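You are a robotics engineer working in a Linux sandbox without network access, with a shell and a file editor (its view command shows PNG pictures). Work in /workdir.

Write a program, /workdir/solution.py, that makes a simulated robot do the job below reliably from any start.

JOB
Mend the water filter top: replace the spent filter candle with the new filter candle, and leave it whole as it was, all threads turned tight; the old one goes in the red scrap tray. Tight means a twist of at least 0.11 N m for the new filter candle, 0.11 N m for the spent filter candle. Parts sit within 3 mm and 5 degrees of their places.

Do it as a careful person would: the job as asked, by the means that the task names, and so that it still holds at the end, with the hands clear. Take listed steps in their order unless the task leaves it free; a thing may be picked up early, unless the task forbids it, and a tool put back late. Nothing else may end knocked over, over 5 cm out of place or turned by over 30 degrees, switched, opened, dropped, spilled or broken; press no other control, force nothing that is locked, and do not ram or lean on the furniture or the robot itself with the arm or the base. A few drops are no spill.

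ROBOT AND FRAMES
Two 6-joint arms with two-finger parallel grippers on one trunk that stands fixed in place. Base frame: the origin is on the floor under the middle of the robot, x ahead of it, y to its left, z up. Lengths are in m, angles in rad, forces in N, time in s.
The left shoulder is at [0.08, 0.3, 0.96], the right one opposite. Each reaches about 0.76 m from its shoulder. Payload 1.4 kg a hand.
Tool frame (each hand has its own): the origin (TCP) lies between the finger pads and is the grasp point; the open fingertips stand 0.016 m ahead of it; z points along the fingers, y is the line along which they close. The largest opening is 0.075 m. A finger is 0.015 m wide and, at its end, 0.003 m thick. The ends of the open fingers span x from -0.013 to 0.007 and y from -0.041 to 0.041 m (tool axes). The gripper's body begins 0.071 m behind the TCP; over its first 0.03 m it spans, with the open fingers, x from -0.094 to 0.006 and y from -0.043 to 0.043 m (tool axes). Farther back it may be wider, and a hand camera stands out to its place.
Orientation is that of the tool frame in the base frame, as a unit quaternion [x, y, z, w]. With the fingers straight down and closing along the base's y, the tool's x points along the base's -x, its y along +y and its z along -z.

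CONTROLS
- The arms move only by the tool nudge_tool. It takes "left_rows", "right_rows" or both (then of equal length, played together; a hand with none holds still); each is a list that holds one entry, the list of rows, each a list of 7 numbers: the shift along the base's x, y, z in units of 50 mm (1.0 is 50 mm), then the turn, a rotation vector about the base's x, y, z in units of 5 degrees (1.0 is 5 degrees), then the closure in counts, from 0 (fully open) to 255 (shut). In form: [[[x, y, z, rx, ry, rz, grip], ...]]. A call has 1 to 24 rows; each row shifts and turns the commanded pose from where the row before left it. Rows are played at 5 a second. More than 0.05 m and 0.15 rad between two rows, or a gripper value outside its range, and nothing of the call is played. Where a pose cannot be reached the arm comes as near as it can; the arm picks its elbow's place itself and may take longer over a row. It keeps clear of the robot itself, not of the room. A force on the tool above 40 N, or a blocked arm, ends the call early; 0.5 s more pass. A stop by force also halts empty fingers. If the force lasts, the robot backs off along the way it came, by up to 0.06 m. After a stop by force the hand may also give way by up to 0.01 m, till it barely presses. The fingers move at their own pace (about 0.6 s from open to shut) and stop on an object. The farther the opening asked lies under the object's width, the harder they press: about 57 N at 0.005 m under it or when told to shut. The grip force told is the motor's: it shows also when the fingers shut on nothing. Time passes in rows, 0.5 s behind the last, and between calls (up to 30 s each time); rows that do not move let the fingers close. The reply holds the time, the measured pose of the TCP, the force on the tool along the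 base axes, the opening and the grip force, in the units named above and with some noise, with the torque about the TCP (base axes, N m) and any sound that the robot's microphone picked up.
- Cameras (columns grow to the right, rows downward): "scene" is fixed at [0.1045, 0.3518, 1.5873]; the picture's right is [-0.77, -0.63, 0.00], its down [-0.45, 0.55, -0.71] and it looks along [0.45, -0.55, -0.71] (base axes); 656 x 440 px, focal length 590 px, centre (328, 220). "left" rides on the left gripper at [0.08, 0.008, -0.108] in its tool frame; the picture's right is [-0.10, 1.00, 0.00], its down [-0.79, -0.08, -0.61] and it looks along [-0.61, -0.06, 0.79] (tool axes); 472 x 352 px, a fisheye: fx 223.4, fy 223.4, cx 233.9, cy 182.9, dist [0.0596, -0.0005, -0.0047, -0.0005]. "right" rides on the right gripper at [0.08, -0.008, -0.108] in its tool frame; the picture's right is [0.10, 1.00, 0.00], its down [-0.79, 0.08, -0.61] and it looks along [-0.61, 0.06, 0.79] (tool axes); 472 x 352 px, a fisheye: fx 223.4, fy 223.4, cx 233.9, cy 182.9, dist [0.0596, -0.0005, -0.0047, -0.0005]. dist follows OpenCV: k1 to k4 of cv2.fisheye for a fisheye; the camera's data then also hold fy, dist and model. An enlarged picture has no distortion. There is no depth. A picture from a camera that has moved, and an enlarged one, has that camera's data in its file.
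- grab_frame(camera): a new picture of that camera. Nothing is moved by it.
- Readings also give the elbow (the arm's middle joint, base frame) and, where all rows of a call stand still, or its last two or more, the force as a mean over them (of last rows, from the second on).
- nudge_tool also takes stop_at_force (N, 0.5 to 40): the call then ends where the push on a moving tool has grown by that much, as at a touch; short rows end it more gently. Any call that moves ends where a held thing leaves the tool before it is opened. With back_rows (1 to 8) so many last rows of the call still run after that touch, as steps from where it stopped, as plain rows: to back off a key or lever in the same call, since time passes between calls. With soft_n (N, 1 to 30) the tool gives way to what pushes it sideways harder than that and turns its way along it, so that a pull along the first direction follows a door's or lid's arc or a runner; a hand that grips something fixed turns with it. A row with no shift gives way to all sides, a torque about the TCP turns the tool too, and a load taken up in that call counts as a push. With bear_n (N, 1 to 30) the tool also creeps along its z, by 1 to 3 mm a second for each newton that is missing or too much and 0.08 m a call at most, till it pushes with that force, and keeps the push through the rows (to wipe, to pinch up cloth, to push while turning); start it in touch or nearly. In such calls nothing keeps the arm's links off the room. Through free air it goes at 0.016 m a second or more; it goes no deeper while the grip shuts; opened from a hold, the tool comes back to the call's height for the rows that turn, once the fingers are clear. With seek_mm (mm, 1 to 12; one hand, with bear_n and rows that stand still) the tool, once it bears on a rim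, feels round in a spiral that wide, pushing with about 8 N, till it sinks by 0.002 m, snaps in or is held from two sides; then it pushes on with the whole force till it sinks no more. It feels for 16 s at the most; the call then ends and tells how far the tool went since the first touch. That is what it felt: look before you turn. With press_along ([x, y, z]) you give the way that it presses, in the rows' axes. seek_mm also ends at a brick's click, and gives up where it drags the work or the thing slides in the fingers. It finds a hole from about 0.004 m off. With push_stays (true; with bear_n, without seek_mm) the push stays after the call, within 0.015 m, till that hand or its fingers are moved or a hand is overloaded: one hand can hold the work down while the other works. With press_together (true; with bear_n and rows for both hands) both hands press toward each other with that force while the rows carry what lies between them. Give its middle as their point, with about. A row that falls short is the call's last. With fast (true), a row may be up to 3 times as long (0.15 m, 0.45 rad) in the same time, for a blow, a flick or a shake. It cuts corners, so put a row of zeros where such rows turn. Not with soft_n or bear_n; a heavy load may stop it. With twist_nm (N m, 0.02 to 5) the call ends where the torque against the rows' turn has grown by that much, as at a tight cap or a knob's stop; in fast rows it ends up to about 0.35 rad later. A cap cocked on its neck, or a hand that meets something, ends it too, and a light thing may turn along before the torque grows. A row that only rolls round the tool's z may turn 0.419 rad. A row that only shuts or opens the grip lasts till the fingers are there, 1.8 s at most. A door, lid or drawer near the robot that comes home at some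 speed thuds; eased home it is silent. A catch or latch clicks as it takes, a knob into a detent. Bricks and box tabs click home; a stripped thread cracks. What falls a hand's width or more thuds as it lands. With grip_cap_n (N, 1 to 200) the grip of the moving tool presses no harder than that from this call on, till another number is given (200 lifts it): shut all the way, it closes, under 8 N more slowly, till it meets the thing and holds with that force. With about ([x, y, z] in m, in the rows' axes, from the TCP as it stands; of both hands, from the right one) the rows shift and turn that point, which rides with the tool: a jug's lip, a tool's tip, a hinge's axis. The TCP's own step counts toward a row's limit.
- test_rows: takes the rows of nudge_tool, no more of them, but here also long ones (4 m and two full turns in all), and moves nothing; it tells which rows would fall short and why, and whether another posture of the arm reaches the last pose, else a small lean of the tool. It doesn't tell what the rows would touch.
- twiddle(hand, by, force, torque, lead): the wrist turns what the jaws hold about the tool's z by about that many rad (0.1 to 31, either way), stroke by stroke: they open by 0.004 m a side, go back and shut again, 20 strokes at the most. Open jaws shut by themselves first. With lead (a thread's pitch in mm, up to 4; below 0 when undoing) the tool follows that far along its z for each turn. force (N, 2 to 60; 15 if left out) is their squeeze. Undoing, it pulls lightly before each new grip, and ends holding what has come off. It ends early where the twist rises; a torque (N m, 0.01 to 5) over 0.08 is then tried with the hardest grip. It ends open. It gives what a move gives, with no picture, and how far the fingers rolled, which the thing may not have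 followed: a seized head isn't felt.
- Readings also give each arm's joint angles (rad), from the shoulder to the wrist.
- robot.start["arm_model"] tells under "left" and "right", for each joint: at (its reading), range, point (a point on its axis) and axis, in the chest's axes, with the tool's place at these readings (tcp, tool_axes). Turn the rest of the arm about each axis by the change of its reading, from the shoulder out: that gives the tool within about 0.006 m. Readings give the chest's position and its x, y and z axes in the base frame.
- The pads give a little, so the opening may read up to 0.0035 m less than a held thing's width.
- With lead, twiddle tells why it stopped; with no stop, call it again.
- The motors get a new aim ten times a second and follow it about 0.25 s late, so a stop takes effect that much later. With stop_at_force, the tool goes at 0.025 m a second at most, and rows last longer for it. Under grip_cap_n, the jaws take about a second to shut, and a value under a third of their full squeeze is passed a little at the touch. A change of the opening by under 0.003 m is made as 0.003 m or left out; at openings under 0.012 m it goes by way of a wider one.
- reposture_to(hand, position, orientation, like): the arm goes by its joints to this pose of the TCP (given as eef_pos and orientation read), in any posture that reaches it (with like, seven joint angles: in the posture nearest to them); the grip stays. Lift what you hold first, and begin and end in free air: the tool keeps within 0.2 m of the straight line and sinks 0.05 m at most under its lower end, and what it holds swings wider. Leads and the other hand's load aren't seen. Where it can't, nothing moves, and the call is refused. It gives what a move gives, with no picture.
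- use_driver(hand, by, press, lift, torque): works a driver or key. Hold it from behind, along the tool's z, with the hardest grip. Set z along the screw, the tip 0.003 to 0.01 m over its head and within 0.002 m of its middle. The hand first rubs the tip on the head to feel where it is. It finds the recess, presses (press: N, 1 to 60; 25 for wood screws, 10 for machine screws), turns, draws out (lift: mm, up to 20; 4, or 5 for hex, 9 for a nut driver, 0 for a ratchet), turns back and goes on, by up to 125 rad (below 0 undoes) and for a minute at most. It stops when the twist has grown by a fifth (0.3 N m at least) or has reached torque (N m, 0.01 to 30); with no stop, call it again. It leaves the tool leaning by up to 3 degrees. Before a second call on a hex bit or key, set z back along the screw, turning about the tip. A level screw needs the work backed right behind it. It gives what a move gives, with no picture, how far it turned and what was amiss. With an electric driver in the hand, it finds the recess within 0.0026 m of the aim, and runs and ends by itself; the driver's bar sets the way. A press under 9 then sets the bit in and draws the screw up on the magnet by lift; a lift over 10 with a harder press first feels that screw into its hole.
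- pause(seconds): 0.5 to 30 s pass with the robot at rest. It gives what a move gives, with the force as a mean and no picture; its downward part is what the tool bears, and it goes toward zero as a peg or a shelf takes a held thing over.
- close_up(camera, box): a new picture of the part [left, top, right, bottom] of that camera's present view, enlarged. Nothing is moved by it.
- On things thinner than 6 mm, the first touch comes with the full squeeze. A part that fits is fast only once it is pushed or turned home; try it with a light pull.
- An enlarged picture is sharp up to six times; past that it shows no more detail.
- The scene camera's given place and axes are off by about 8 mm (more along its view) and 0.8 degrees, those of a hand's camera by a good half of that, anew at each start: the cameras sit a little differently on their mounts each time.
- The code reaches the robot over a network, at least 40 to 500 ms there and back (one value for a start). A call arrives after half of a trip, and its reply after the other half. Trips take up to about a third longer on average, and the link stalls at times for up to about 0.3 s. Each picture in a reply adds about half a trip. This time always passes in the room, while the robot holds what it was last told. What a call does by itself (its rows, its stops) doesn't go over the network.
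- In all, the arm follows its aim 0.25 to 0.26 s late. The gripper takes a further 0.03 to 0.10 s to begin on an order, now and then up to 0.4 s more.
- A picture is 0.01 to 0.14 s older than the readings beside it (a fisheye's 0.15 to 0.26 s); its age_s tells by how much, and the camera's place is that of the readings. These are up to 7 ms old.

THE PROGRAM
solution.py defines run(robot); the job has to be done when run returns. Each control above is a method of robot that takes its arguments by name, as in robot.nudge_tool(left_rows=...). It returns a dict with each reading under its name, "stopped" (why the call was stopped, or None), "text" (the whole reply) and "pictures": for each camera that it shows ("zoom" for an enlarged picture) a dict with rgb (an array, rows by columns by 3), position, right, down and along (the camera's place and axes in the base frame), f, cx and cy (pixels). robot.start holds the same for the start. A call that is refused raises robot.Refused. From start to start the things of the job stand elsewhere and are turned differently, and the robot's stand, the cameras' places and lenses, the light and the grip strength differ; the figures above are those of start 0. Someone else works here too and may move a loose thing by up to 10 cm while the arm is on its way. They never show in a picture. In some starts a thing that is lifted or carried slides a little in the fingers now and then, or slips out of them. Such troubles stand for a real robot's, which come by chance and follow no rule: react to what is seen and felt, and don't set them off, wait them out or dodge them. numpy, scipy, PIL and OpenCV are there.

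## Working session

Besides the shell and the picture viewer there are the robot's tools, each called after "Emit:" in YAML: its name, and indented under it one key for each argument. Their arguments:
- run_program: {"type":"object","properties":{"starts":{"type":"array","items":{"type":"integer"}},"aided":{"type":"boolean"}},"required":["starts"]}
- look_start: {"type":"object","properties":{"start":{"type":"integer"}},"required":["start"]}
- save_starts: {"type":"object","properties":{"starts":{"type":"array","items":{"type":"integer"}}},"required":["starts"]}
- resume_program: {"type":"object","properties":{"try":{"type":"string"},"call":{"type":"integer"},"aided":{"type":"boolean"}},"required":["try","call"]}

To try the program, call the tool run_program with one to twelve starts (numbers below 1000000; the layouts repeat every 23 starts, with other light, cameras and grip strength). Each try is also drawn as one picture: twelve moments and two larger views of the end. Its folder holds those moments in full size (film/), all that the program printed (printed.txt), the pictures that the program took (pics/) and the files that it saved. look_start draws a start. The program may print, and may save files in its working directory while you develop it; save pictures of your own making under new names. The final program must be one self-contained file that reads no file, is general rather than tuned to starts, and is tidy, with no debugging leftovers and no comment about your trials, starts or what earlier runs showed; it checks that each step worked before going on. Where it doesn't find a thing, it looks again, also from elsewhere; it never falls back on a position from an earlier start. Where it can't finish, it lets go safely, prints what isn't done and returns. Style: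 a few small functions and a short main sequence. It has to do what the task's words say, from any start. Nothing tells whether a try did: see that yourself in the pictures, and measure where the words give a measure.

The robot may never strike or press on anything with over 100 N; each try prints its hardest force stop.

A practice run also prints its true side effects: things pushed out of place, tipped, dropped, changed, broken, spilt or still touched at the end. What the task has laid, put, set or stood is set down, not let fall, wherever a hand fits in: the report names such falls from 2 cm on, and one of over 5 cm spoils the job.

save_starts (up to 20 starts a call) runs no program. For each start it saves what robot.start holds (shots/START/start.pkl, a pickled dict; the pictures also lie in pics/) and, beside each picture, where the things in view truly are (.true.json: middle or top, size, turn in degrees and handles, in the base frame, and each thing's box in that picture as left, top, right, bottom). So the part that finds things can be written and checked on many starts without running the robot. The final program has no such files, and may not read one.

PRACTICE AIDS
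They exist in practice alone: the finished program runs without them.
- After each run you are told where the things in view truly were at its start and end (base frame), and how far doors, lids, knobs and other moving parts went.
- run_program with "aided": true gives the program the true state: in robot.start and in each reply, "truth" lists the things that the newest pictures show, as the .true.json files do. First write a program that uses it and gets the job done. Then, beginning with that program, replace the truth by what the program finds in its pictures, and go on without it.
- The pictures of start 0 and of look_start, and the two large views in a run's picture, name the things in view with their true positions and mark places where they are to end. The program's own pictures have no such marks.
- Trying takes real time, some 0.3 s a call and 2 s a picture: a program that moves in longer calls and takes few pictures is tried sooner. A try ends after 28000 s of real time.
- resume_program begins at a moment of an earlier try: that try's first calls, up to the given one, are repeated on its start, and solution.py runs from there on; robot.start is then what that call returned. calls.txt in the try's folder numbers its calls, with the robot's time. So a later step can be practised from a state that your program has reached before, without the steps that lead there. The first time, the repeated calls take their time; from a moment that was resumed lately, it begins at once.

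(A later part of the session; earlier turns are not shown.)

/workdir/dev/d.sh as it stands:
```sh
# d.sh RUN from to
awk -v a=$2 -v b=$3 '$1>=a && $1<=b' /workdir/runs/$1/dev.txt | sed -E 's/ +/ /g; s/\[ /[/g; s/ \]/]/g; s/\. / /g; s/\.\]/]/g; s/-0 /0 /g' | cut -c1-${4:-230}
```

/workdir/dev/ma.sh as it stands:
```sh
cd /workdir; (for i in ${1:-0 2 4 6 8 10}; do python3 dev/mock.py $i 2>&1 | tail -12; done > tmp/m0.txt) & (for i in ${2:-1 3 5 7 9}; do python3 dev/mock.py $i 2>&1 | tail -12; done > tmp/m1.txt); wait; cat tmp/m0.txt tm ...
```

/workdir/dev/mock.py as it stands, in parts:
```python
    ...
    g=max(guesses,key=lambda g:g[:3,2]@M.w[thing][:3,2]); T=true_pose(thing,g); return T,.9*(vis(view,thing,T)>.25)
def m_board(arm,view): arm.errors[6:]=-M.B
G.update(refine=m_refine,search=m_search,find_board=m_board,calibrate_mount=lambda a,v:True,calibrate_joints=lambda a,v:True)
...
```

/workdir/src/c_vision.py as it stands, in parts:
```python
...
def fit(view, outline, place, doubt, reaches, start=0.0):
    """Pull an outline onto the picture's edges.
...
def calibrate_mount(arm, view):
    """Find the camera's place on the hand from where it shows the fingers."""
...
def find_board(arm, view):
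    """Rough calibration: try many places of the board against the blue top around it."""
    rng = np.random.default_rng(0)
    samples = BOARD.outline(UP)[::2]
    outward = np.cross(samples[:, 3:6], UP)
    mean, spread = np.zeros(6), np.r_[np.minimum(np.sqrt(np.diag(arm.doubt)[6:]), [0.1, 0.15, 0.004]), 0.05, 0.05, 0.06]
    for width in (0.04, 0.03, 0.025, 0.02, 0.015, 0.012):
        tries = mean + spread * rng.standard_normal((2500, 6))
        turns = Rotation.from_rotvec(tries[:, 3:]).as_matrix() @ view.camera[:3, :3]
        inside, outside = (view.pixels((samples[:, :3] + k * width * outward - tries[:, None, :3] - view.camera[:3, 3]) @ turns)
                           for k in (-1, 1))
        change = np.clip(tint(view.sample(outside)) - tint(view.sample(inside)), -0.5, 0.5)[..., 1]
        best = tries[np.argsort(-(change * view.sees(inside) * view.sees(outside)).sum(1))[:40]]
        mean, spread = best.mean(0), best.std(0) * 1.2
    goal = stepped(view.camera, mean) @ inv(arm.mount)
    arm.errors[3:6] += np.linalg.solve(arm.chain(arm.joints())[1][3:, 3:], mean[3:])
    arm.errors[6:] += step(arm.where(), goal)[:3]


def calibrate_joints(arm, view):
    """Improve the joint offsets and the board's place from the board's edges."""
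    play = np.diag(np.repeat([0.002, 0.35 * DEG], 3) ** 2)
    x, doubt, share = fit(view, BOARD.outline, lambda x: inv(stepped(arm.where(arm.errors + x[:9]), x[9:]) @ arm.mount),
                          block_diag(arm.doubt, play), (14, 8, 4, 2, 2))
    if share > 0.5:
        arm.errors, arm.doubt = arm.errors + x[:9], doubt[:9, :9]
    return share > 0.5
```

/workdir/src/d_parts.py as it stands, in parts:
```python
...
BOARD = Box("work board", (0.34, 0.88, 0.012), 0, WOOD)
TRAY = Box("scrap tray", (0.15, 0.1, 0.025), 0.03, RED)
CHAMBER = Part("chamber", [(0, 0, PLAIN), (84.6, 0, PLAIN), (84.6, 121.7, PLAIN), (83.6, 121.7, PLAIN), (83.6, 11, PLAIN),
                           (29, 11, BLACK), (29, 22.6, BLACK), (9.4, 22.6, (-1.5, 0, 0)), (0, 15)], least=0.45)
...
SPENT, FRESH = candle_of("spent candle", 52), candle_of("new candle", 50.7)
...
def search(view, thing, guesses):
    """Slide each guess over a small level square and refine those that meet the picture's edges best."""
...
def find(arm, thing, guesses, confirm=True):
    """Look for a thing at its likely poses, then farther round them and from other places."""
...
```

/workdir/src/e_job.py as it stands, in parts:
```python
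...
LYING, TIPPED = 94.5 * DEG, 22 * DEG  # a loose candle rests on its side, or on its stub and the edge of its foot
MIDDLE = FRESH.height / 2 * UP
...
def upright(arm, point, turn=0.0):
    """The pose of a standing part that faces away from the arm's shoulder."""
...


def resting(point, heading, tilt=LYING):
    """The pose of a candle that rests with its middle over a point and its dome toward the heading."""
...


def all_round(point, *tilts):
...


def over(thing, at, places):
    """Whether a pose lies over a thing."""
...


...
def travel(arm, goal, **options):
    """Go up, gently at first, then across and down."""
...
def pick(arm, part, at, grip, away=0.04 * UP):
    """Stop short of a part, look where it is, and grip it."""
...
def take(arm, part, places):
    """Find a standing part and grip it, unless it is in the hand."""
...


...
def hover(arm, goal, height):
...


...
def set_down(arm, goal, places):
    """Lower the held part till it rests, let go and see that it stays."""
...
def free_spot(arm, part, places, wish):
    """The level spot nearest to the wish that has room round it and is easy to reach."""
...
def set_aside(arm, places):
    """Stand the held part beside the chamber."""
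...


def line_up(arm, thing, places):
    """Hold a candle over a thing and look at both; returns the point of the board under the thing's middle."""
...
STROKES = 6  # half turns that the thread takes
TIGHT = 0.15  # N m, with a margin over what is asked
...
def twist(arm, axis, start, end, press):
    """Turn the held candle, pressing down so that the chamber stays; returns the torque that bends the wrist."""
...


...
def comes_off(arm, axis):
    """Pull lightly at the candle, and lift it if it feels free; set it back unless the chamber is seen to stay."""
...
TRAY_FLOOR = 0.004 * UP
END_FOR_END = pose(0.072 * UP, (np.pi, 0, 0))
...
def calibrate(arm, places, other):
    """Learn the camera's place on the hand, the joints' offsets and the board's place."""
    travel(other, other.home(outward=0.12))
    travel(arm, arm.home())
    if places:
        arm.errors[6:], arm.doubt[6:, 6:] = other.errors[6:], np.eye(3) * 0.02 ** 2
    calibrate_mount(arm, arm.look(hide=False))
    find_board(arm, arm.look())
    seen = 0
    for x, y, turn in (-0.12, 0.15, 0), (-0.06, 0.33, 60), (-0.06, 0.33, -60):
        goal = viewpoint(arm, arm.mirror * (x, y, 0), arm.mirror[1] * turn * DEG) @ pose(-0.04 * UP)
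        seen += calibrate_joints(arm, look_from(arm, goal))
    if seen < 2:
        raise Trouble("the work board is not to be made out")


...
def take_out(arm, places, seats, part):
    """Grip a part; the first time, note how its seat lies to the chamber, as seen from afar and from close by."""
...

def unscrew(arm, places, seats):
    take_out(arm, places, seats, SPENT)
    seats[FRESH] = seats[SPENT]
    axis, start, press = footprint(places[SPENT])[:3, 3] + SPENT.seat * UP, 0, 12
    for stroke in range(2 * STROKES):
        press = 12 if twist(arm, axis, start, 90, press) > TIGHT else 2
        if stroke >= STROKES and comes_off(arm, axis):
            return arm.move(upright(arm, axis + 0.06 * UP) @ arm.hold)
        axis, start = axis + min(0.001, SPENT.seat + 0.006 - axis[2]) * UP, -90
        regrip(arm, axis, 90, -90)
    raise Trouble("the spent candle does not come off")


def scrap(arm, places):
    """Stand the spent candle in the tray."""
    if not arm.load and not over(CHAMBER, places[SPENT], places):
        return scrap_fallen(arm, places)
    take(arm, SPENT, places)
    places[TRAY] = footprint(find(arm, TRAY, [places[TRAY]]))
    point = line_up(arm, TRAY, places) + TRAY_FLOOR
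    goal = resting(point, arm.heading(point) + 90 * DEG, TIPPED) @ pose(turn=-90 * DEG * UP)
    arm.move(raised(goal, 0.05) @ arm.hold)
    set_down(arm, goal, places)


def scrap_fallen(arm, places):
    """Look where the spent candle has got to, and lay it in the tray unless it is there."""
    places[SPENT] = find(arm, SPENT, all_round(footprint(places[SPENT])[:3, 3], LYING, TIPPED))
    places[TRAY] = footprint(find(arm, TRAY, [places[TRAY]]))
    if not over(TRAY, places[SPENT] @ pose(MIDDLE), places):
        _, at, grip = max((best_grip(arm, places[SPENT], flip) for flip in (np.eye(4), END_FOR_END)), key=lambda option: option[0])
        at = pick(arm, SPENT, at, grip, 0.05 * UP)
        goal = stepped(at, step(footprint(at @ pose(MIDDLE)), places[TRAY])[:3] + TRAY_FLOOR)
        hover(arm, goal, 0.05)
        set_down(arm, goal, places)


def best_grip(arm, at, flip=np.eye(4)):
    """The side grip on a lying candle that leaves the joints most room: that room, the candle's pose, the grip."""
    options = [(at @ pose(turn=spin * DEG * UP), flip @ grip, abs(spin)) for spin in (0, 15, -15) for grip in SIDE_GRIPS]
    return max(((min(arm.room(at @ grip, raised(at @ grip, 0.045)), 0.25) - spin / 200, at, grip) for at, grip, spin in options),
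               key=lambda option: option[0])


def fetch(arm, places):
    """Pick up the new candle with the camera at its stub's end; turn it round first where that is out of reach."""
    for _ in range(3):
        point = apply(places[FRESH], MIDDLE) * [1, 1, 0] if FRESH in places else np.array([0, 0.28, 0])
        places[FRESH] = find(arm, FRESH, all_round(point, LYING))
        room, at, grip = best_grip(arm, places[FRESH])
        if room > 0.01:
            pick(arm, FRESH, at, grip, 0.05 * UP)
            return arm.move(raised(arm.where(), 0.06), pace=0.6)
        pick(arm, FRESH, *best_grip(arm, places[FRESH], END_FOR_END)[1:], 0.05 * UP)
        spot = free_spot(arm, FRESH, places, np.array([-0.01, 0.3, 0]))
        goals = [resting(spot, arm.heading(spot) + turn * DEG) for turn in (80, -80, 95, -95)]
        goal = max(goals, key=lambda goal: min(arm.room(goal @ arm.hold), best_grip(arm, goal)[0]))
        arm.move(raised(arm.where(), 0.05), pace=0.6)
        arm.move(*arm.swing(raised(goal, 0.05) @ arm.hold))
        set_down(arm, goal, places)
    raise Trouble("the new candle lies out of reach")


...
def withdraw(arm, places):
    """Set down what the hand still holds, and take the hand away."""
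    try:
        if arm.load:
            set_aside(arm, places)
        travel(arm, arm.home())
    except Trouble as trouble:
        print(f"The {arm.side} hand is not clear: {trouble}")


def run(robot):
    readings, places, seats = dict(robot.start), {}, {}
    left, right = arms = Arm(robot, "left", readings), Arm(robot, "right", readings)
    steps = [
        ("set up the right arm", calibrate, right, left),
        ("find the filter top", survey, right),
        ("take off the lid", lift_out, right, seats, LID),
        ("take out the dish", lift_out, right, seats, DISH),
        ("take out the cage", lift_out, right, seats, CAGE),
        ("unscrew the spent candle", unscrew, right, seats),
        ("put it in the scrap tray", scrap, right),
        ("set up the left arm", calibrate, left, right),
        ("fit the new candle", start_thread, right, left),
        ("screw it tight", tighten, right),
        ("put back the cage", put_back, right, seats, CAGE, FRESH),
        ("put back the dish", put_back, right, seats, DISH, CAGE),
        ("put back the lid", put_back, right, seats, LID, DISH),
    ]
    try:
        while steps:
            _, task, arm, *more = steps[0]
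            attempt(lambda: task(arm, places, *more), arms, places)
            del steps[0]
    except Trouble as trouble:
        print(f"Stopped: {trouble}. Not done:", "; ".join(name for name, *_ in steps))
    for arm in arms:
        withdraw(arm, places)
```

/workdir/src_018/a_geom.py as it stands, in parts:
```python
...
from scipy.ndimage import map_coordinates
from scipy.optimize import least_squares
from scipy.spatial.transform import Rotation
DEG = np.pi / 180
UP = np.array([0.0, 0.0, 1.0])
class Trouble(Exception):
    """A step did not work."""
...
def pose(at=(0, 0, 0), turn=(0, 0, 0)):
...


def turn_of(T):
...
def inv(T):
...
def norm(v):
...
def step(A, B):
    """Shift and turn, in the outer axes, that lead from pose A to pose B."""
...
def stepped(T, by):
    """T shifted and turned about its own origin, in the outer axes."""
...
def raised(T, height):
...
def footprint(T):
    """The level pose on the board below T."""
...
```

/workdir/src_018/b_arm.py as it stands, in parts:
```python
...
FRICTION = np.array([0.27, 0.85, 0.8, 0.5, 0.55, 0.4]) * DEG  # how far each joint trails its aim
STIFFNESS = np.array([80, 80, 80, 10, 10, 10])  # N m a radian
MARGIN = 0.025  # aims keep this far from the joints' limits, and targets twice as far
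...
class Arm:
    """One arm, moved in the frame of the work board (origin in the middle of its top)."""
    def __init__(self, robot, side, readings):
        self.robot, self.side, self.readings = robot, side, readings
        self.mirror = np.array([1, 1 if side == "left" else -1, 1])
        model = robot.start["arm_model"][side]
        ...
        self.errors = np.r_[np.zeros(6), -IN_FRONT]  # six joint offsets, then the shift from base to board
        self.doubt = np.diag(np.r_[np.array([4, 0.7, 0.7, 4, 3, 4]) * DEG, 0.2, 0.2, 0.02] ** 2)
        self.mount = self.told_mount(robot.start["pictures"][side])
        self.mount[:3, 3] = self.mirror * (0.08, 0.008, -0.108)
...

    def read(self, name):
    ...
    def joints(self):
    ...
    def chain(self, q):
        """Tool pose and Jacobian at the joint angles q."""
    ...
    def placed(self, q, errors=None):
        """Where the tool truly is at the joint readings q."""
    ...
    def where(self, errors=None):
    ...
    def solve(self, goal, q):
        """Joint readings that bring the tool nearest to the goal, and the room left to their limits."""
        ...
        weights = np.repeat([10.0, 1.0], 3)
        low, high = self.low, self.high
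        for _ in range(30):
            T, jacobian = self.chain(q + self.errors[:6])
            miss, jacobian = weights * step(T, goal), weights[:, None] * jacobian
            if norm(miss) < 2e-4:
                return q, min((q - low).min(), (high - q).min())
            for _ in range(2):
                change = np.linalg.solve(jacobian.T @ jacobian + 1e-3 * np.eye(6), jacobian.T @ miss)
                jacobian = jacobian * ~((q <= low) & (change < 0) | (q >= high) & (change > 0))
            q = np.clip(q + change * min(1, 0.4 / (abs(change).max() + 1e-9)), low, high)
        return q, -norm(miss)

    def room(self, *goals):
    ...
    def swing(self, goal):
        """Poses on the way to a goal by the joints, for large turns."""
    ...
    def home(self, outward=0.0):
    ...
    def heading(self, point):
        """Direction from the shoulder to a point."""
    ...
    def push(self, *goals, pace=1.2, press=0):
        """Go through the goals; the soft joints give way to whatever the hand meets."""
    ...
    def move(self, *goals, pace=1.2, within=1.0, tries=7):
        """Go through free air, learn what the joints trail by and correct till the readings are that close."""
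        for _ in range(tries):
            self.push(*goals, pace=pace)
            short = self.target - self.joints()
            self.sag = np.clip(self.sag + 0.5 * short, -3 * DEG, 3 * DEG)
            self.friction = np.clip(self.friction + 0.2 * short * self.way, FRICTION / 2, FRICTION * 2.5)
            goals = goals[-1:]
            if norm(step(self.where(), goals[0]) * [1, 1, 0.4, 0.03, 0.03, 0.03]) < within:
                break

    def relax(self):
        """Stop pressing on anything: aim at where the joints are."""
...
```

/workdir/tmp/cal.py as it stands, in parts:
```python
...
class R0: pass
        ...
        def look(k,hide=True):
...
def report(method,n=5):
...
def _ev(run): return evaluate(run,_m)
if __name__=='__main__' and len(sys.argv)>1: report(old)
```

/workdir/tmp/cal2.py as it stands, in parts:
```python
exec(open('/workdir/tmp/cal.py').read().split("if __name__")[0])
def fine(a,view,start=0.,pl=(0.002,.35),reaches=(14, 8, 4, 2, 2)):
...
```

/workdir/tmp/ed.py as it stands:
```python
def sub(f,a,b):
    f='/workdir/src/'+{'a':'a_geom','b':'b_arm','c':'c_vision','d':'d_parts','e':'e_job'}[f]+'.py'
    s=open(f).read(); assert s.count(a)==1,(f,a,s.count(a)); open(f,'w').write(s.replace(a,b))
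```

```bash
cd /workdir && n=$(grep -n "INJECT spent" runs/019_start118/dev.txt | cut -d: -f2 | cut -d' ' -f1); bash dev/d.sh 019_start118 $((n-6)) $((n+75)) 200; echo; grep -B8 -A14 "left the tool" runs/019_start122/dev.txt | sed -E 's/ +/ /g' | cut -c1-220 | head -60
```

```text
172 257 unscrew.regrip GRIP at [-0.1 -197 79.2] miss [-0.6 0.4 0.1] e [0 -0.4 0.9 -0.6 0 -0.1] F [-6.2 0.5 0.4] Tz 0.0 g52.2 off [0.3 0 -0.1]
174 263 unscrew.twist PUSH 2 at [-2.2 -204.8 79.4] miss [0.6 -0.7 -0.2] e [-0.1 -0.7 1.4 -1.2 0 -0.6] F [-5.2 1.4 2] Tz -0.01 g51.9
175 264 unscrew.comes_off RELAX [-1.7 -205.6 83.5] T[1 -200 57] y-2 t1
176 265 unscrew.comes_off INJECT spent candle [-2.6 -200.5 32.3]
178 268 BACK left a pose is out of reach
180 270 back_off.let_go MOVE short [1.7 -1.8 3.2] [1 4.6 1.4] room -0.38 at [-1.2 -202.7 179.9] miss [-0.3 -1.2 1.6] e [-0.2 0.4 -1.2 0.9 -0.3 -0.6] F [3.3 -0.9 0.9] Tz 0.02 g64.1
180 270 BACK right a pose is out of reach
184 277 unscrew.take_out.take.find SEE spent c 0.74 [0.8 -199 52.4] tilt [0.1 0.2] T[1 -200 54] y-3 t0 T[1 -200 61] y-90 t0
186 280 unscrew.take_out.take.pick.travel MOVE short [-2 -1.2 -3.5] [0.2 0.5 -0.2] room 0.66 at [-1.8 -197.5 121.2] miss [-2 -1.2 -3.5] e [-0.2 0.2 0.3 0.1 -0.2 -0] F [0.8 0 1.1] Tz 0.0 g64.1
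188 281 unscrew.take_out.take.pick SEE spent c 0.68 [0.2 -198.9 53.9] tilt [-0.4 -0.2] T[1 -200 54] y-3 t0 T[1 -200 61] y-90 t0
190 284 unscrew.take_out.take.pick GRIP at [-6.1 -198.4 76.9] miss [2 0.1 2.3] e [0 -0.2 0 -0.5 -0.2 0.1] F [-0.2 0 2.4] Tz -0.05 g52.2 off [-1.9 0 -2.3]
191 288 unscrew.twist PUSH 12 at [0.1 -198.8 73.8] miss [-0.2 -6.5 -2.7] e [-0.1 0.4 -0.2 0.4 2 -3.6] F [-3.2 0.8 12.2] Tz -0.52 g52.5
192 289 unscrew.regrip RELAX [0.7 -196.7 76.2] 
197 299 unscrew.regrip GRIP at [2.5 -194.2 74.5] miss [-1.7 0.1 -0.1] e [0 -0.4 1 -0.5 -0.1 -0.5] F [-0.1 -1 0] Tz 0.05 g51.0 off [0 0 0.1]
199 305 unscrew.twist PUSH 12 at [0.1 -191.2 72.4] miss [-0.1 -12.1 2.1] e [-0.6 -0.1 -0.4 0.4 2.3 -1.1] F [-2.5 2 11.4] Tz -0.04 g51.0
200 306 unscrew.regrip RELAX [1.1 -188.4 74.4] 
206 318 unscrew.regrip GRIP at [1.9 -193.5 75.8] miss [-1 -0.7 -0.5] e [0 -0.5 1.1 -0.7 0.1 0.2] F [-2.9 -0.4 -0.6] Tz 0.02 g51.0 off [-0.8 0 0.5]
208 324 unscrew.twist PUSH 12 at [-0.8 -204.3 74] miss [0.8 0.2 1.9] e [0 -0.1 -0.2 0.6 0 -2.8] F [-2.3 1.8 10.5] Tz -0.44 g51.0
209 325 unscrew.regrip RELAX [-0.2 -203.8 75.8] 
215 336 unscrew.regrip GRIP at [0.6 -194 75.6] miss [0.3 -0.1 0.7] e [0 0.1 -0.3 0.3 0 -0.1] F [-1.1 -1 0.9] Tz 0.06 g51.3 off [-0.1 0 -0.7]
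217 343 unscrew.twist PUSH 12 at [-0.9 -201.3 73.7] miss [0.9 -2.2 1.9] e [-0.1 -0.1 -0.2 0.6 0.5 -3.3] F [-3 1.9 10.6] Tz -0.47 g51.3
218 344 unscrew.regrip RELAX [0.1 -201.2 75.4] 
223 354 unscrew.regrip GRIP at [2.2 -192.9 77.2] miss [-1.3 -1.3 0.1] e [-0.1 -0.5 0.9 -0.5 0.3 -0.3] F [-2.6 -0.5 -0.2] Tz 0.04 g49.9 off [-1.4 0 -0.1]
225 361 unscrew.twist PUSH 12 at [-0.7 -187.2 75.7] miss [0.6 -17.5 1.5] e [-0.9 0 -0.8 0.5 3.2 -1.3] F [-1.8 2.4 10.8] Tz -0.06 g49.9
226 362 unscrew.regrip RELAX [0.4 -185.2 77.8] 
231 372 unscrew.regrip GRIP at [2 -194.6 78.6] miss [-1.1 0.4 -0.2] e [0.1 -0.2 0.5 -0.2 0.1 -0.2] F [0.5 -1.4 1.1] Tz -0.01 g50.2 off [0.3 0 0.2]
233 378 unscrew.twist PUSH 12 at [-1.2 -184.9 76.7] miss [1.3 -18.1 1.9] e [-1.1 0 -0.6 0.1 2.8 -1.3] F [-3.2 3.7 12.7] Tz -0.09 g50.2
234 379 unscrew.regrip RELAX [0 -182.3 79] 
239 389 unscrew.regrip GRIP at [1 -194.1 76.8] miss [-0.1 0 2.5] e [0 -0.3 0 0.1 0 -0.2] F [0.4 0.8 1.2] Tz 0.02 g52.2 off [-0.1 0 -2.5]
241 396 unscrew.twist PUSH 12 at [-1.3 -185.9 75.2] miss [1.3 -17.5 1.6] e [-1 0.2 -0.8 0.4 2.9 -1.2] F [-2.5 3 10.5] Tz -0.05 g51.9
242 397 unscrew.comes_off RELAX [-0.6 -182.9 77.2] T[2 -187 54] y126 t1
243 398 unscrew.comes_off PUSH at [-3.5 -181.6 82.9] miss [3 -1.3 8.3] e [-0.1 -0.2 -1.4 1.1 0 -0] F [-2.4 0.9 -1.4] Tz 0.01 g51.9
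246 402 unscrew.comes_off MOVE short [1.9 0 4.8] [0 -0.7 0] room 0.08 at [-2.5 -182.9 112.4] miss [1.9 0 4.8] e [0 -0.5 0 -0.2 0 -0] F [0.2 1.8 -1.7] Tz -0.03 g51.9
248 403 unscrew.comes_off SEE chamber 0.58 [-1.9 -187.7 62.4] tilt [-0.3 -0.1] T[3 -187 61] y-22 t0 
248 403 unscrew.comes_off SEE chamber 0.39 [-7.7 -182.9 99] tilt [-0.2 0.9] T[3 -187 61] y-22 t0 
248 403 unscrew OFF True at [-2.4 -182.9 112.5] miss [1.8 0 4.7] e [0 -0.5 0 -0.2 0 -0] F [-0.5 -0.6 -2.7] Tz -0.04 g51.9 T[3 -187 61] y-22 t0

391 634 put_back.seat_part.insert PUSH at [ -4.1 -197.8 112.9] miss [ 0.3 -0.3 1.2] e [-0. -0.4 0.2 -0.2 -0. -0.1] F [-0.6 0. 0.4] Tz 0.0 g20.5
391 634 put_back.seat_part INS True [ 0.2 -196.1 13.7] goal [ 1.3 -196.4 13.4] T[ -1. -201. 59.] y-91 t1 T[ -2. -201. 61.] y-100 t0 F [-0.6 0. 0.4]
397 641 put_back.find SEE candle 0.85 [ -0.9 -196.6 59.3] tilt [-0.4 -0.5] T[ -2. -201. 57.] y-91 t0 T[ -2. -201. 61.] y-100 t0
401 645 put_back.follow_chamber.find SEE candle 0.83 [ -0.5 -197. 60.2] tilt [-0.5 -0.2] T[ -2. -201. 57.] y-91 t0 T[ -2. -201. 61.] y-100 t0
405 650 put_back.take.find SEE straine 0.81 [ -38. -380.4 17.3] tilt [-0.2 0.4] T[ -40. -382. 10.] y-129 t0 
407 654 put_back.take.pick.travel MOVE short [-2.1 -0.8 -2.1] [-0. 0.7 -0.4] room 0.49 at [ -41. -377.2 65. ] miss [-2.1 -0.8 -2.1] e [-0.1 0.4 -0.1 0.3 0.4 0.1] F [-0.7 -0.1 1.9] Tz 0.03 g65.4
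409 655 put_back.take.pick SEE straine 0.73 [ -38.1 -380.4 20.6] tilt [-0.4 0.3] T[ -40. -382. 10.] y-129 t0 
412 659 put_back.take.pick GRIP at [ -43. -378.2 26.4] miss [-0.1 0.2 -0.3] e [-0. 0. -0.1 0.2 0. 0. ] F [-1.4 -0.3 3.1] Tz -0.02 g52.1 off [0.2 0. 0.3]
413 662 put_back.hover.travel !! stopped in row 6 (right hand): the held thing left the tool; the commanded pose is now the measured one []
413 662 BACK left stopped in row 6 (right hand): the held thing left the tool; the commanded pose is now the measured one
415 664 BACK right stopped in row 6 (right hand): the held thing left the tool; the commanded pose is now the measured one
419 668 put_back.follow_chamber.find SEE candle 0.83 [ -0.8 -196.7 59.6] tilt [-0.6 -0.3] T[ -2. -201. 57.] y-91 t0 T[ -2. -201. 61.] y-100 t0
423 674 put_back.take.find SEE straine 0.82 [ -38.9 -375.2 19.3] tilt [0.5 0.4] T[ -42. -376. 10.] y-135 t0 
426 678 put_back.take.pick.travel MOVE short [ 2.5 -0.2 2. ] [-0.3 -0.6 0.1] room 0.48 at [ -46.7 -372.6 62.8] miss [ 2.5 -0.2 2. ] e [ 0.2 -0.4 0. -0.2 0. 0.1] F [ 0.4 -0.7 1.4] Tz 0.03 g65.4
428 679 put_back.take.pick SEE straine 0.78 [ -39.9 -375. 21.6] tilt [-0.1 0.1] T[ -42. -376. 10.] y-135 t0 
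431 684 put_back.take.pick GRIP at [ -44.3 -374.3 27.4] miss [-0.8 1.8 -0.2] e [ 0. -0.2 0.4 -0.3 -0.3 0.2] F [-1.9 1.7 1.1] Tz -0.02 g52.1 off [1.5 0. 0.2]
433 689 put_back.hover.travel MOVE short [ 2.1 -0.6 2.9] [ 0. -0.5 -0.2] room 0.79 at [ -4.7 -197.3 168.8] miss [ 2.1 -0.6 2.9] e [-0.2 -0.1 -0.4 0.1 0. 0. ] F [ 0.5 0.9 -2.7] Tz 0.05 g52.1
435 690 put_back.hover.check_hold SEE straine 0.64 [ -0.8 -196. 162.7] tilt [ 0.6 -0.2] T[ -4. -200. 151.] y-101 t1 T[ -2. -201. 61.] y-100 t0
437 693 put_back.seat_part.insert PUSH at [ -2.8 -198. 133.7] miss [ 0.5 -0.7 -0.1] e [-0.2 0.2 -0.2 0.1 -0. -0.2] F [ 0.5 0.5 -0.4] Tz -0.02 g52.1
437 693 put_back.seat_part INS True [ 1.1 -196.6 110.1] goal [ 1.6 -197.4 108.5] T[ -1. -201. 117.] y-101 t0 T[ -2. -201. 61.] y-100 t0 F [ 0.5 0.5 -0.4]
443 701 put_back.find SEE straine 0.73 [ 0.9 -197. 122.5] tilt [ 0.8 -0.1] T[ -1. -201. 115.] y-101 t0 T[ -2. -201. 61.] y-100 t0
447 705 put_back.follow_chamber.find SEE straine 0.79 [ 1.4 -196.8 123.2] tilt [ 0.6 -0.1] T[ -1. -201. 115.] y-101 t0 T[ -2. -201. 61.] y-100 t0
451 711 put_back.take.find SEE lid 0.90 [-137.9 -551.7 16.5] tilt [0.7 0.5] T[-140. -549. 13.] y-159 t0 
455 716 put_back.take.pick SEE lid 0.98 [-138. -551.3 18.3] tilt [-0.2 0.6] T[-140. -549. 13.] y-159 t0 
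459 722 put_back.take.pick GRIP at [-141.8 -547. 42.6] miss [1. 0.5 0.3] e [ 0. 0.1 -0.3 0.4 -0.4 0.1] F [ 0.3 -1.4 0.4] Tz 0.01 g25.1 off [-0.1 0. -0.3]
```

```bash
cd /workdir && python3 - <<'E'
import glob,re,numpy as np
R=[]
for f in sorted(glob.glob('runs/01[5-9]_start*/dev.txt')):
    for l in open(f):
        if 'MOVE short' in l:
            m=re.search(r' miss \[(.*?)\]',l); v=np.array(m.group(1).split(),float)
            R.append((np.linalg.norm(v),f[5:17],l.split()[2],v))
R.sort(key=lambda r:-r[0])
for r in R[:30]: print('%.0f'%r[0],*r[1:])
E
```

```text
66 019_start121 scrap.scrap_fallen.find.travel [31.7  4.6 57.5]
51 019_start121 scrap.scrap_fallen.pick.travel [-13.8  -1.3 -49.3]
48 019_start121 scrap.scrap_fallen.pick.travel [-15.1   0.6 -45.4]
48 019_start121 scrap.scrap_fallen.pick.travel [-14.2  -0.  -45.5]
36 019_start121 withdraw.travel [-10.2  30.1  17.5]
27 019_start121 scrap.scrap_fallen.pick.travel [  2.7  -5.5 -26.8]
23 015_start53/ put_back.take.find.travel [16.2 -0.5 16.9]
23 019_start119 back_off [ 3.3 -7.6 21.3]
22 017_start72/ calibrate.travel [-12.4  17.5  -2.2]
21 019_start119 back_off [ 4.4 -5.7 19.7]
19 017_start70/ scrap.set_down.let_go [ -5.1  -4.9 -17.9]
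19 019_start121 scrap.scrap_fallen.find.find.travel [ 8.9  0.1 16.9]
18 019_start121 scrap.scrap_fallen.find.travel [10.6 -2.3 14.5]
17 017_start75/ scrap [ 9.4  1.  14.6]
17 017_start69/ scrap.set_down.let_go [ -8.1  -2.9 -14.8]
17 017_start78/ start_thread.let_go [ -6.3   0.5 -15.6]
16 017_start75/ scrap.line_up.hover.travel [ 8.4  2.2 13.4]
15 017_start73/ scrap.set_down.let_go [ 1.8  1.5 14.9]
15 017_start71/ calibrate.travel [ -3.6   8.1 -12.2]
15 018_start94/ calibrate.travel [ -8.    5.3 -10.9]
14 019_start121 scrap.scrap_fallen.find [ 8.3  2.6 11.5]
14 018_start95/ start_thread.hand_over.fetch.find [ 5.5 -2.  12.9]
14 018_start93/ put_back.seat_part.let_go [ -6.8  -1.1 -12.1]
14 017_start70/ start_thread.let_go [ -6.9  -2.1 -11.5]
14 019_start116 start_thread.let_go [ -6.9   0.4 -11.6]
13 018_start101 put_back.seat_part.let_go [ -2.5 -12.3  -4.9]
13 015_start47/ start_thread.let_go [ -6.9  -1.9 -11.4]
13 019_start126 scrap.scrap_fallen.find.travel [ -5.6  -3.4 -11.6]
13 018_start98/ start_thread.hand_over [ -6.2   5.9 -10.1]
13 019_start116 scrap.set_down [ 6.7  4.6 10.2]
```

```bash
cd /workdir && for r in 120 124; do grep -B9 -A8 "BACK left the .* is not where" runs/019_start$r/dev.txt | sed -E 's/ +/ /g' | cut -c1-200; echo; done; grep -h "BACK right" runs/01[78]_start*/dev.txt | cut -c1-150; grep -n "tray" runs/019_start122/dev.txt runs/019_start122/printed.txt | head; grep "SEE scrap" runs/019_start122/dev.txt | cut -c1-160
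```

```text
364 625 tighten.twist PUSH 5 at [ -0.2 -196.3 71.7] miss [-1.4 2.6 1.9] e [ 0.1 -0.1 -0.2 0.9 -0.5 0.8] F [-0.6 -0.3 4.3] Tz 0.06 g50.5
365 626 tighten.twist PUSH 5 at [ 0.1 -195.8 71.7] miss [-1.2 2.3 1.8] e [ 0. -0. -0.5 1.1 -0.5 1.1] F [-1.3 0.2 3.5] Tz 0.03 g50.5
366 628 tighten.twist PUSH 5 at [ 0.4 -196. 71.6] miss [-1. 2.7 1.9] e [ 0.1 -0.1 -0.3 0.9 -0.5 1.1] F [-2.4 -0.9 3.2] Tz 0.08 g50.5
367 629 tighten.twist PUSH 5 at [ 0.4 -196.3 71.7] miss [-0.4 3.2 1.9] e [ 0.2 -0. -0.4 1.1 -0.4 1.6] F [-1.8 -2.2 5. ] Tz 0.07 g50.5
368 631 tighten.twist PUSH 10 at [ 0.4 -195.1 71.2] miss [-0.2 2. 2.4] e [ 0.2 -0.1 -0.4 0.9 -0.3 1.3] F [-2.3 -0.2 8.7] Tz 0.14 g50.5
369 632 tighten RELAX [ 1.3 -197.7 72.3] T[ 1. -198. 48.] y124 t0
375 642 put_back.follow_chamber.find SEE new can 0.68 [ -0. -196.5 50.3] tilt [ 0.1 -0.3] T[ 1. -198. 48.] y124 t0 T[ 1. -198. 61.] y-90 t0
379 647 put_back.take.find SEE candle 0.91 [-143.6 -196.9 46.9] tilt [ 0.3 -0.4] T[-142. -196. 47.] y-90 t0 T[ 1. -198. 61.] y-90 t0
385 655 put_back.take.pick SEE candle 0.21 [-161.8 -186.2 43.4] tilt [ 0.1 -1. ] T[-121. -140. 47.] y-90 t0 T[ 1. -198. 61.] y-90 t0
385 655 BACK left the candle cage is not where it was
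385 655 BACK right the candle cage is not where it was
389 660 put_back.follow_chamber.find SEE new can 0.74 [ -0.2 -196.3 50.6] tilt [-0.6 -0.2] T[ 1. -198. 48.] y124 t0 T[ 1. -198. 61.] y-90 t0
393 665 put_back.take.find SEE candle 0.21 [-158.9 -175.5 49.3] tilt [-0.6 -0.5] T[-121. -140. 47.] y-90 t0 T[ 1. -198. 61.] y-90 t0
393 665 put_back.take.find SEE candle 0.92 [-122.9 -140.7 46.6] tilt [ 0.2 -0.1] T[-121. -140. 47.] y-90 t0 T[ 1. -198. 61.] y-90 t0
397 670 put_back.take.find.find SEE candle 0.96 [-123.9 -139.7 45.9] tilt [ 0.4 -0.3] T[-121. -140. 47.] y-90 t0 
401 675 put_back.take.pick SEE candle 0.83 [-121.6 -139.1 46.2] tilt [ 0.4 -0.6] T[-121. -140. 47.] y-90 t0 
405 682 put_back.take.pick GRIP at [-125.5 -140.1 96.7] miss [-2.1 0.5 -1.6] e [ 0.2 0.2 -0.2 0.5 0.1 0.2] F [-0.9 0.7 3.1] Tz 0.0 g20.5 off [1.9 0. 1.6]
406 686 put_back.hover.travel MOVE short [1.2 2. 4.3] [ 0.3 -0.9 0.4] room 0.80 at [ -0.9 -199.5 194.7] miss [1.2 2. 4.3] e [ 0.1 -0.7 0.2 -0.5 -0.5 -0.1] F [ 0.3 -0.7 0.9] Tz -0.01 g20.5

479 804 put_back.take.pick GRIP at [-127.1 -345.5 21.4] miss [0.7 0. 0.4] e [ 0.1 0. -0.1 0.2 -0. 0.1] F [-1. 1.5 0.8] Tz -0.01 g52.7 off [-0.7 0. -0.4]
481 809 put_back.hover.travel MOVE short [ 0.8 -0. 4.6] [ 0.1 -0.7 -0.2] room 0.87 at [ -3.8 -199.5 164.2] miss [ 0.8 -0. 4.6] e [ 0. -0.5 -0.1 -0.1 0. 0.1] F [ 2.9 -0.8 -1.1] Tz -0.01 g52.7
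483 810 put_back.hover.check_hold SEE straine 0.64 [ 2.7 -199.3 159.9] tilt [ 0.3 -0.2] T[ 1. -196. 150.] y-90 t1 T[ 0. -198. 61.] y-93 t0
485 813 put_back.seat_part.insert PUSH at [ -2.8 -200.1 129.9] miss [-0.4 0.5 -0.4] e [-0. 0.1 -0.2 0.3 -0.1 0.1] F [-1. -0.3 -0.4] Tz 0.04 g52.7
485 813 put_back.seat_part INS True [ 3.9 -200. 108.2] goal [ 3.4 -199.5 106.3] T[ 2. -198. 117.] y-90 t1 T[ 0. -198. 61.] y-93 t0 F [-1. -0.3 -0.4]
491 821 put_back.find SEE straine 0.84 [ 1.5 -198.1 121. ] tilt [-0.2 -0.4] T[ 2. -198. 115.] y-90 t0 T[ 0. -198. 61.] y-93 t0
495 825 put_back.follow_chamber.find SEE straine 0.85 [ 1.1 -197.8 121.4] tilt [-0.1 -0.5] T[ 2. -198. 115.] y-90 t0 T[ 0. -198. 61.] y-93 t0
499 831 put_back.take.find SEE lid 0.83 [-138.9 -548.1 15.5] tilt [ 0.4 -0.6] T[-145. -543. 13.] y-135 t0 
503 836 put_back.take.pick SEE lid 0.35 [-162.2 -530.7 16.9] tilt [-2.3 -0.3] T[ -98. -569. 13.] y-135 t0 
503 836 BACK left the lid is not where it was
503 836 BACK right the lid is not where it was
507 844 put_back.follow_chamber.find SEE straine 0.85 [ 1.2 -197.5 121. ] tilt [-0. -0.6] T[ 2. -198. 115.] y-90 t0 T[ 0. -198. 61.] y-93 t0
511 850 put_back.take.find SEE lid 0.35 [-139.7 -542.1 21.6] tilt [-2.8 0.8] T[ -98. -569. 13.] y-135 t0 
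511 850 put_back.take.find SEE lid 0.98 [ -89.8 -575.2 14.1] tilt [-0.1 0.2] T[ -98. -569. 13.] y-135 t0 
515 854 put_back.take.find.find SEE lid 0.99 [ -89.8 -574. 16.2] tilt [-0.3 0.3] T[ -98. -569. 13.] y-135 t0 
521 861 put_back.take.pick SEE lid 0.97 [ -91.1 -576.8 18.7] tilt [-0.4 0.3] T[ -98. -569. 13.] y-135 t0 
523 864 put_back.take.pick GRIP at [ -95.6 -572. 41.9] miss [ 0.5 -1. 1.4] e [-0. -0.1 0.1 -0.2 -0.1 -0.1] F [0.6 0.3 1.8] Tz 0.0 g25.4 off [-1.1 0. -1.4]
525 871 put_back.hover.travel MOVE short [-0.6 -0.1 6.5] [-0. -0.4 0.1] room 0.72 at [ -3.8 -197.1 200.3] miss [-0.6 -0.1 6.5] e [-0. -0.6 -0.5 0.6 0. -0.1] F [-3.3 0.5 -2.8] Tz -0.01 g25.1

443 689  BACK right stopped in row 7 (right hand): the held thing left the tool; the commanded pose is now the measured one
555 806  BACK right the lid does not sit right
180 285  BACK right the spent candle has not stayed where it was put
196 307  BACK right the spent candle is not to be found
212 328  BACK right the spent candle is not to be found
496 858  BACK right the lid is not where it was
520 894  BACK right the lid is not to be found
536 918  BACK right the lid is not to be found
22 31 survey.find SEE scrap t 0.93 [34.4 59.3  4.9] tilt [-0.2 -0.8] T[34. 49. 15.] y131 t0 
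173 280 scrap.find SEE scrap t 0.92 [34. 60. 11.] tilt [1.1 0.4] T[34. 49. 15.] y131 t0 
176 284 scrap.line_up SEE scrap t 0.80 [36.1 61.4  9.4] tilt [-0.3  1.2] T[34. 49. 15.] y131 t0 
```

```bash
cd /workdir && cp -r src src_019 && python3 - <<'E'
exec(open('/workdir/tmp/ed.py').read())
sub('a','from scipy.optimize import least_squares','from scipy.optimize import least_squares, lsq_linear')
sub('b','''        low, high = self.low, self.high
        for _ in range(30):
            T, jacobian = self.chain(q + self.errors[:6])
            miss, jacobian = weights * step(T, goal), weights[:, None] * jacobian
            if norm(miss) < 2e-4:
                return q, min((q - low).min(), (high - q).min())
            for _ in range(2):
                change = np.linalg.solve(jacobian.T @ jacobian + 1e-3 * np.eye(6), jacobian.T @ miss)
                jacobian = jacobian * ~((q <= low) & (change < 0) | (q >= high) & (change > 0))
            q = np.clip(q + change * min(1, 0.4 / (abs(change).max() + 1e-9)), low, high)
        return q, -norm(miss)
''','''        for _ in range(30):
            T, jacobian = self.chain(q + self.errors[:6])
            miss = weights * step(T, goal)
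            if norm(miss) < 2e-4:
                return q, min((q - self.low).min(), (self.high - q).min())
            damped = np.vstack([weights[:, None] * jacobian, 0.03 * np.eye(6)])
            change = lsq_linear(damped, np.r_[miss, np.zeros(6)], (self.low - q, self.high - q), "bvls").x
            q = q + change * min(1, 0.4 / (abs(change).max() + 1e-9))
        return q, -norm(miss)
''')
sub('b','''            self.push(*goals, pace=pace)
            short = self.target - self.joints()
''','''            self.push(*goals, pace=pace)
            if norm(step(self.where(), self.placed(self.target))[:3]) > 0.04:
                self.relax()
                raise Trouble(f"the {self.side} hand is held back")
            short = self.target - self.joints()
''')
sub('b','''            if norm(step(self.where(), goals[0]) * [1, 1, 0.4, 0.03, 0.03, 0.03]) < within:
                break
''','''            miss = norm(step(self.where(), goals[0]) * [1, 1, 0.4, 0.03, 0.03, 0.03])
            if miss < within:
                return
        if miss > 0.03:
            raise Trouble(f"the {self.side} hand does not get there")
''')
sub('b','''        self.doubt = np.diag(np.r_[np.array([4, 0.7, 0.7, 4, 3, 4]) * DEG, 0.2, 0.2, 0.02] ** 2)
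''','''        self.known = self.errors  # the same without rough guesses, and its covariance
        self.doubt = np.diag(np.r_[np.array([4, 0.7, 0.7, 4, 3, 4]) * DEG, 0.2, 0.2, 0.01] ** 2)
''')
sub('c','''    arm.errors[3:6] += np.linalg.solve(arm.chain(arm.joints())[1][3:, 3:], mean[3:])
    arm.errors[6:] += step(arm.where(), goal)[:3]
''','''    wrist = np.linalg.solve(arm.chain(arm.joints())[1][3:, 3:], mean[3:])
    arm.errors = arm.errors + np.r_[0, 0, 0, wrist, 0, 0, 0]
    arm.errors[6:] += step(arm.where(), goal)[:3]
''')
sub('c','''    x, doubt, share = fit(view, BOARD.outline, lambda x: inv(stepped(arm.where(arm.errors + x[:9]), x[9:]) @ arm.mount),
                          block_diag(arm.doubt, play), (14, 8, 4, 2, 2))
    if share > 0.5:
        arm.errors, arm.doubt = arm.errors + x[:9], doubt[:9, :9]
''','''    x, doubt, share = fit(view, BOARD.outline, lambda x: inv(stepped(arm.where(arm.known + x[:9]), x[9:]) @ arm.mount),
                          block_diag(arm.doubt, play), (20, 12, 7, 4, 2, 2), np.r_[arm.errors - arm.known, np.zeros(6)])
    if share > 0.5:
        arm.errors = arm.known = arm.known + x[:9]
        arm.doubt = doubt[:9, :9]
''')
sub('e','''        arm.errors[6:], arm.doubt[6:, 6:] = other.errors[6:], np.eye(3) * 0.02 ** 2
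''','''        arm.errors = arm.known = np.r_[np.zeros(6), other.errors[6:]]
        arm.doubt = np.diag(np.r_[JOINT_DOUBT, 0.012, 0.012, 0.004] ** 2)
''')
sub('b','''np.r_[np.array([4, 0.7, 0.7, 4, 3, 4]) * DEG, 0.2, 0.2, 0.01]''','''np.r_[JOINT_DOUBT, 0.2, 0.2, 0.01]''')
sub('b','''STIFFNESS = ''','''JOINT_DOUBT = np.array([4, 0.7, 0.7, 4, 3, 4]) * DEG  # how far each joint may lie from its reading
STIFFNESS = ''')
sub('e','''def unscrew(arm, places, seats):
    take_out(arm, places, seats, SPENT)
''','''def unscrew(arm, places, seats):
    """Undo the spent candle, half a turn at a time, till it comes off."""
    begun = SPENT in seats
    take_out(arm, places, seats, SPENT)
''')
sub('e','''        press = 12 if twist(arm, axis, start, 90, press) > TIGHT else 2
        if stroke >= STROKES and comes_off(arm, axis):
''','''        if stroke or not begun:
            press = 12 if twist(arm, axis, start, 90, press) > TIGHT else 2
        if (begun or stroke >= STROKES) and comes_off(arm, axis):
''')
s=open('/workdir/src/e_job.py').read()
a=s.index('def scrap(arm'); b=s.index('def best_grip')
sub('e',s[a:b],'''def scrap(arm, places):
    """Put the spent candle in the tray, and see that it is there."""
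    if arm.load or over(CHAMBER, places[SPENT], places):
        take(arm, SPENT, places)
        stand_in_tray(arm, places)
    else:
        gather_fallen(arm, places)
    places[TRAY] = footprint(find(arm, TRAY, [places[TRAY]]))
    if not over(TRAY, places[SPENT] @ pose(MIDDLE), places):
        raise Trouble("the spent candle is not in the tray")


def stand_in_tray(arm, places):
    """Set the candle down leaning as it will rest: sideways, or toward the robot where the tray is far."""
    places[TRAY] = footprint(find(arm, TRAY, [places[TRAY]]))
    point = line_up(arm, TRAY, places) + TRAY_FLOOR
    for turn in np.arange(90, 181, 15) * DEG:
        goal = resting(point, arm.heading(point) + turn, TIPPED) @ pose(turn=-turn * UP)
        if arm.room(raised(goal, 0.05) @ arm.hold) > 0:
            break
    arm.move(raised(goal, 0.05) @ arm.hold, within=0.006)
    set_down(arm, goal, places)


def gather_fallen(arm, places):
    """Look where the spent candle has got to, and bring it to the tray unless it is there."""
    at = places[SPENT] = find(arm, SPENT, all_round(footprint(places[SPENT])[:3, 3], LYING, TIPPED))
    if over(TRAY, at @ pose(MIDDLE), places):
        return
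    if at[2, 2] > 0.5:
        pick(arm, SPENT, at @ pose(turn=turn_of(inv(at) @ upright(arm, at[:3, 3])) * UP), SPENT.grip)
        return stand_in_tray(arm, places)
    room, at, grip = max(best_grip(arm, at), best_grip(arm, at, END_FOR_END), key=lambda option: option[0])
    if room < -0.2:
        raise Trouble("the spent candle lies out of reach")
    at = pick(arm, SPENT, at, grip, 0.05 * UP)
    goal = stepped(at, step(footprint(at @ pose(MIDDLE)), places[TRAY])[:3] + TRAY_FLOOR)
    hover(arm, goal, 0.05)
    set_down(arm, goal, places)


''')
sub('e','''        spot = free_spot(arm, FRESH, places, np.array([-0.01, 0.3, 0]))
        goals = [resting(spot, arm.heading(spot) + turn * DEG) for turn in (80, -80, 95, -95)]
        goal = max(goals, key=lambda goal: min(arm.room(goal @ arm.hold), best_grip(arm, goal)[0]))
        arm.move(raised(arm.where(), 0.05), pace=0.6)
        arm.move(*arm.swing(raised(goal, 0.05) @ arm.hold))
        set_down(arm, goal, places)
    raise''','''        lay_down(arm, places)
    raise''')
sub('e','''def fetch(arm, places):''','''def lay_down(arm, places):
    """Lay the new candle on the board so that it is easy to pick up again."""
    spot = free_spot(arm, FRESH, places, np.array([-0.01, 0.3, 0]))
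    goals = [resting(spot, arm.heading(spot) + turn * DEG) for turn in (80, -80, 95, -95)]
    goal = max(goals, key=lambda goal: min(arm.room(goal @ arm.hold), best_grip(arm, goal)[0]))
    arm.move(raised(arm.where(), 0.05), pace=0.6)
    arm.move(*arm.swing(raised(goal, 0.05) @ arm.hold))
    set_down(arm, goal, places)


def fetch(arm, places):''')
sub('e','''        if arm.load:
            set_aside(arm, places)
        travel(arm, arm.home())''','''        if arm.load:
            (lay_down if arm.side == "left" else set_aside)(arm, places)
        travel(arm, arm.home())''')
sub('e','''    left, right = arms = Arm(robot, "left", readings), Arm(robot, "right", readings)''','''    right, left = arms = Arm(robot, "right", readings), Arm(robot, "left", readings)''')
E
sed -i 's/def m_board(arm,view): arm.errors\[6:\]=-M.B/def m_board(arm,view): arm.errors=np.r_[np.zeros(6),-M.B]/' dev/mock.py
time bash dev/ma.sh "0 1 6" "2 10 7" 80
```

```text
== 0 time 648 calls 296 pics 59 {'new c': [-3.0, -199.0, 21.0], 'lid': [-3.0, -199.0, 119.0], 'strai': [-3.0, -199.0, 107.0], 'candl': [-3.0, -199.0, 12.0], 'spent': [-10.0, -25.0, 5.0]}
{'calibrate': 47, 'survey': 15, 'lift_out': 74, 'unscrew': 136, 'scrap': 22, 'start_thread': 101, 'tighten': 150, 'put_back': 97, 'withdraw': 5}
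== 1 time 664 calls 302 pics 59 {'new c': [-3.0, -200.0, 21.0], 'lid': [-3.0, -200.0, 119.0], 'strai': [-3.0, -200.0, 107.0], 'candl': [-3.0, -200.0, 12.0], 'spent': [31.0, 71.0, 5.0]}
== 6 time 614 calls 282 pics 56 {'new c': [-3.0, -199.0, 21.0], 'lid': [-3.0, -199.0, 119.0], 'strai': [-3.0, -199.0, 107.0], 'candl': [-3.0, -199.0, 12.0], 'spent': [56.0, 1.0, 5.0]}
    scrap.stand_in_tray.line_up unseen scrap tray 0.550
== 2 time 660 calls 298 pics 60 {'new c': [-3.0, -200.0, 21.0], 'lid': [-3.0, -200.0, 119.0], 'strai': [-3.0, -200.0, 107.0], 'candl': [-3.0, -200.0, 12.0], 'spent': [-61.0, 115.0, 5.0]}
    scrap.stand_in_tray.line_up unseen scrap tray 0.550
== 10 time 664 calls 304 pics 60 {'new c': [-3.0, -200.0, 21.0], 'lid': [-3.0, -200.0, 119.0], 'strai': [-3.0, -200.0, 107.0], 'candl': [-3.0, -200.0, 12.0], 'spent': [60.0, 138.0, 6.0]}
    scrap.stand_in_tray.find unseen scrap tray 0.512
== 7 time 621 calls 281 pics 55 {'new c': [-3.0, -200.0, 21.0], 'lid': [-3.0, -200.0, 119.0], 'strai': [-3.0, -200.0, 107.0], 'candl': [-3.0, -200.0, 12.0], 'spent': [42.0, 39.0, 5.0]}
real	0m47.747s
user	1m29.472s
sys	0m1.118s
```

```bash
cd /workdir && cat dev/lib.py | head -20; cat > tmp/cal4.py <<'E'
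exec(open('/workdir/tmp/cal.py').read().split("if __name__")[0])
def m(a,other,look):
    if other:
        a.errors = a.known = np.r_[np.zeros(6), other.errors[6:]]
        a.doubt = np.diag(np.r_[JOINT_DOUBT, 0.012, 0.012, 0.004] ** 2)
    calibrate_mount(a,look(0,False)); find_board(a,look(1)); S=[]
    global fit
    f0=fit
    def f1(*x,**k):
        r=f0(*x,**k); S.append(r[2]); return r
    fit=f1
    for k in 2,3,4: calibrate_joints(a,look(k))
    fit=f0
    return S
report(m,3)
E
time python3 tmp/cal4.py
```

```text
import sys,pickle,glob,json,time
for f in sorted(glob.glob('/workdir/src/[a-d]_*.py')): exec(compile(open(f).read(),f,'exec'))
sys.path.insert(0,'/workdir/dev'); from cam import grid
np.set_printoptions(precision=4,suppress=True,linewidth=200)
class Pin(View):
    def __init__(s,p,camera):
        View.__init__(s,dict(p,dist=[0,0,0,0]),camera); s.lens=np.tan; s.usable[2:-2,2:-2]=1
class FakeArm:
    def __init__(s,m,g): s.mount=m; s.gap=lambda:g
def frame(p): T=np.eye(4); T[:3,:3]=np.transpose([p['right'],p['down'],p['along']]); T[:3,3]=p['position']; return T
def views(run):
    log=pickle.load(open(run+'/log.pkl','rb')); ex=pickle.load(open(run+'/extra.pkl','rb')); out={}; last={}
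    for i,tag,side,C,m,g in ex['views']:
        p=list(log[i][2]['pictures'].values())[0]
        if side.startswith('zoom'):
            s=side[4:]; st=log[0][2] if 'left' in log[0][2]['pictures'] else pickle.load(open('/workdir/shots/'+run.split('start')[1]+'/start.pkl','rb')); full=st['pictures'][s]
            rd={}
            for e in log[:i]: rd.update(e[2])
            def rp(r): return pose(r[s+'_eef_pos'],Rotation.from_quat(r[s+'_orientation']).as_rotvec())
            told=rp(rd)@inv(rp(st))@frame(full)
right 48 share med [92. 87. 88.] min [86. 83. 81.] base [-2. -8.  1.] [9. 3. 3.] thing [0.3, 1.6, 0.6] [0.7, 1.5, 0.8]
   low 019_start119 [91. 86. 81.] [-15.  -8.  -0.] [ 1.  0. -1.] [ 0. -0. -0. -2. -1. -0.]
   low 019_start126 [87. 91. 82.] [ 2. -7.  0.] [ 0.  1. -0.] [ 1. -1. -0.  1.  1.  1.]
   low 018_start103 [87. 88. 83.] [ 3. -7. -1.] [-0. -0.  1.] [ 1. -1.  0.  1.  1.  0.]
   far 019_start122 [92. 89. 91.] [19. -1.  4.] [2. 5. 2.] [ 1.  1.  0.  5. -0.  0.]
   far 017_start73 [91. 86. 83.] [-14.  -3.  -2.] [ 1. -1. -1.] [-0. -1. -0. -3. -1. -1.]
   far 015_start55 [93. 87. 90.] [  2. -11.  -4.] [-1. -1. -0.] [ 0. -1. -0.  1. -1.  3.]
left 45 share med [ 78. 100.  84.] min [70. 94. 62.] base [-3. -4.  2.] [7. 3. 3.] thing [-0.7, 0.1, -0.3] [1.0, 1.8, 1.9]
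   low 015_start49 [ 74. 100.  62.] [ 2. -3.  1.] [ 1.  2. -3.] [-0.  1. -0.  3.  2. -2.]
   low 019_start119 [74. 98. 67.] [ 1. -2.  2.] [-0. -2. -3.] [-0.  0. -0.  1. -0.  2.]
   low 018_start96 [ 73. 100.  69.] [-10.  -5.  -2.] [-2.  4. -3.] [-2.  0. -0.  0. -1.  1.]
   far 018_start96 [ 73. 100.  69.] [-10.  -5.  -2.] [-2.  4. -3.] [-2.  0. -0.  0. -1.  1.]
   far 017_start72 [ 75. 100.  85.] [ -1. -10.   0.] [ 1.  1. -4.] [-1.  0.  0.  2.  3. -2.]
   far 017_start73 [ 73. 100.  77.] [-10.  -4.  -1.] [-1.  3. -3.] [-2.  0. -0.  0. -1.  1.]
real	1m30.292s
user	2m54.516s
sys	0m1.499s
```

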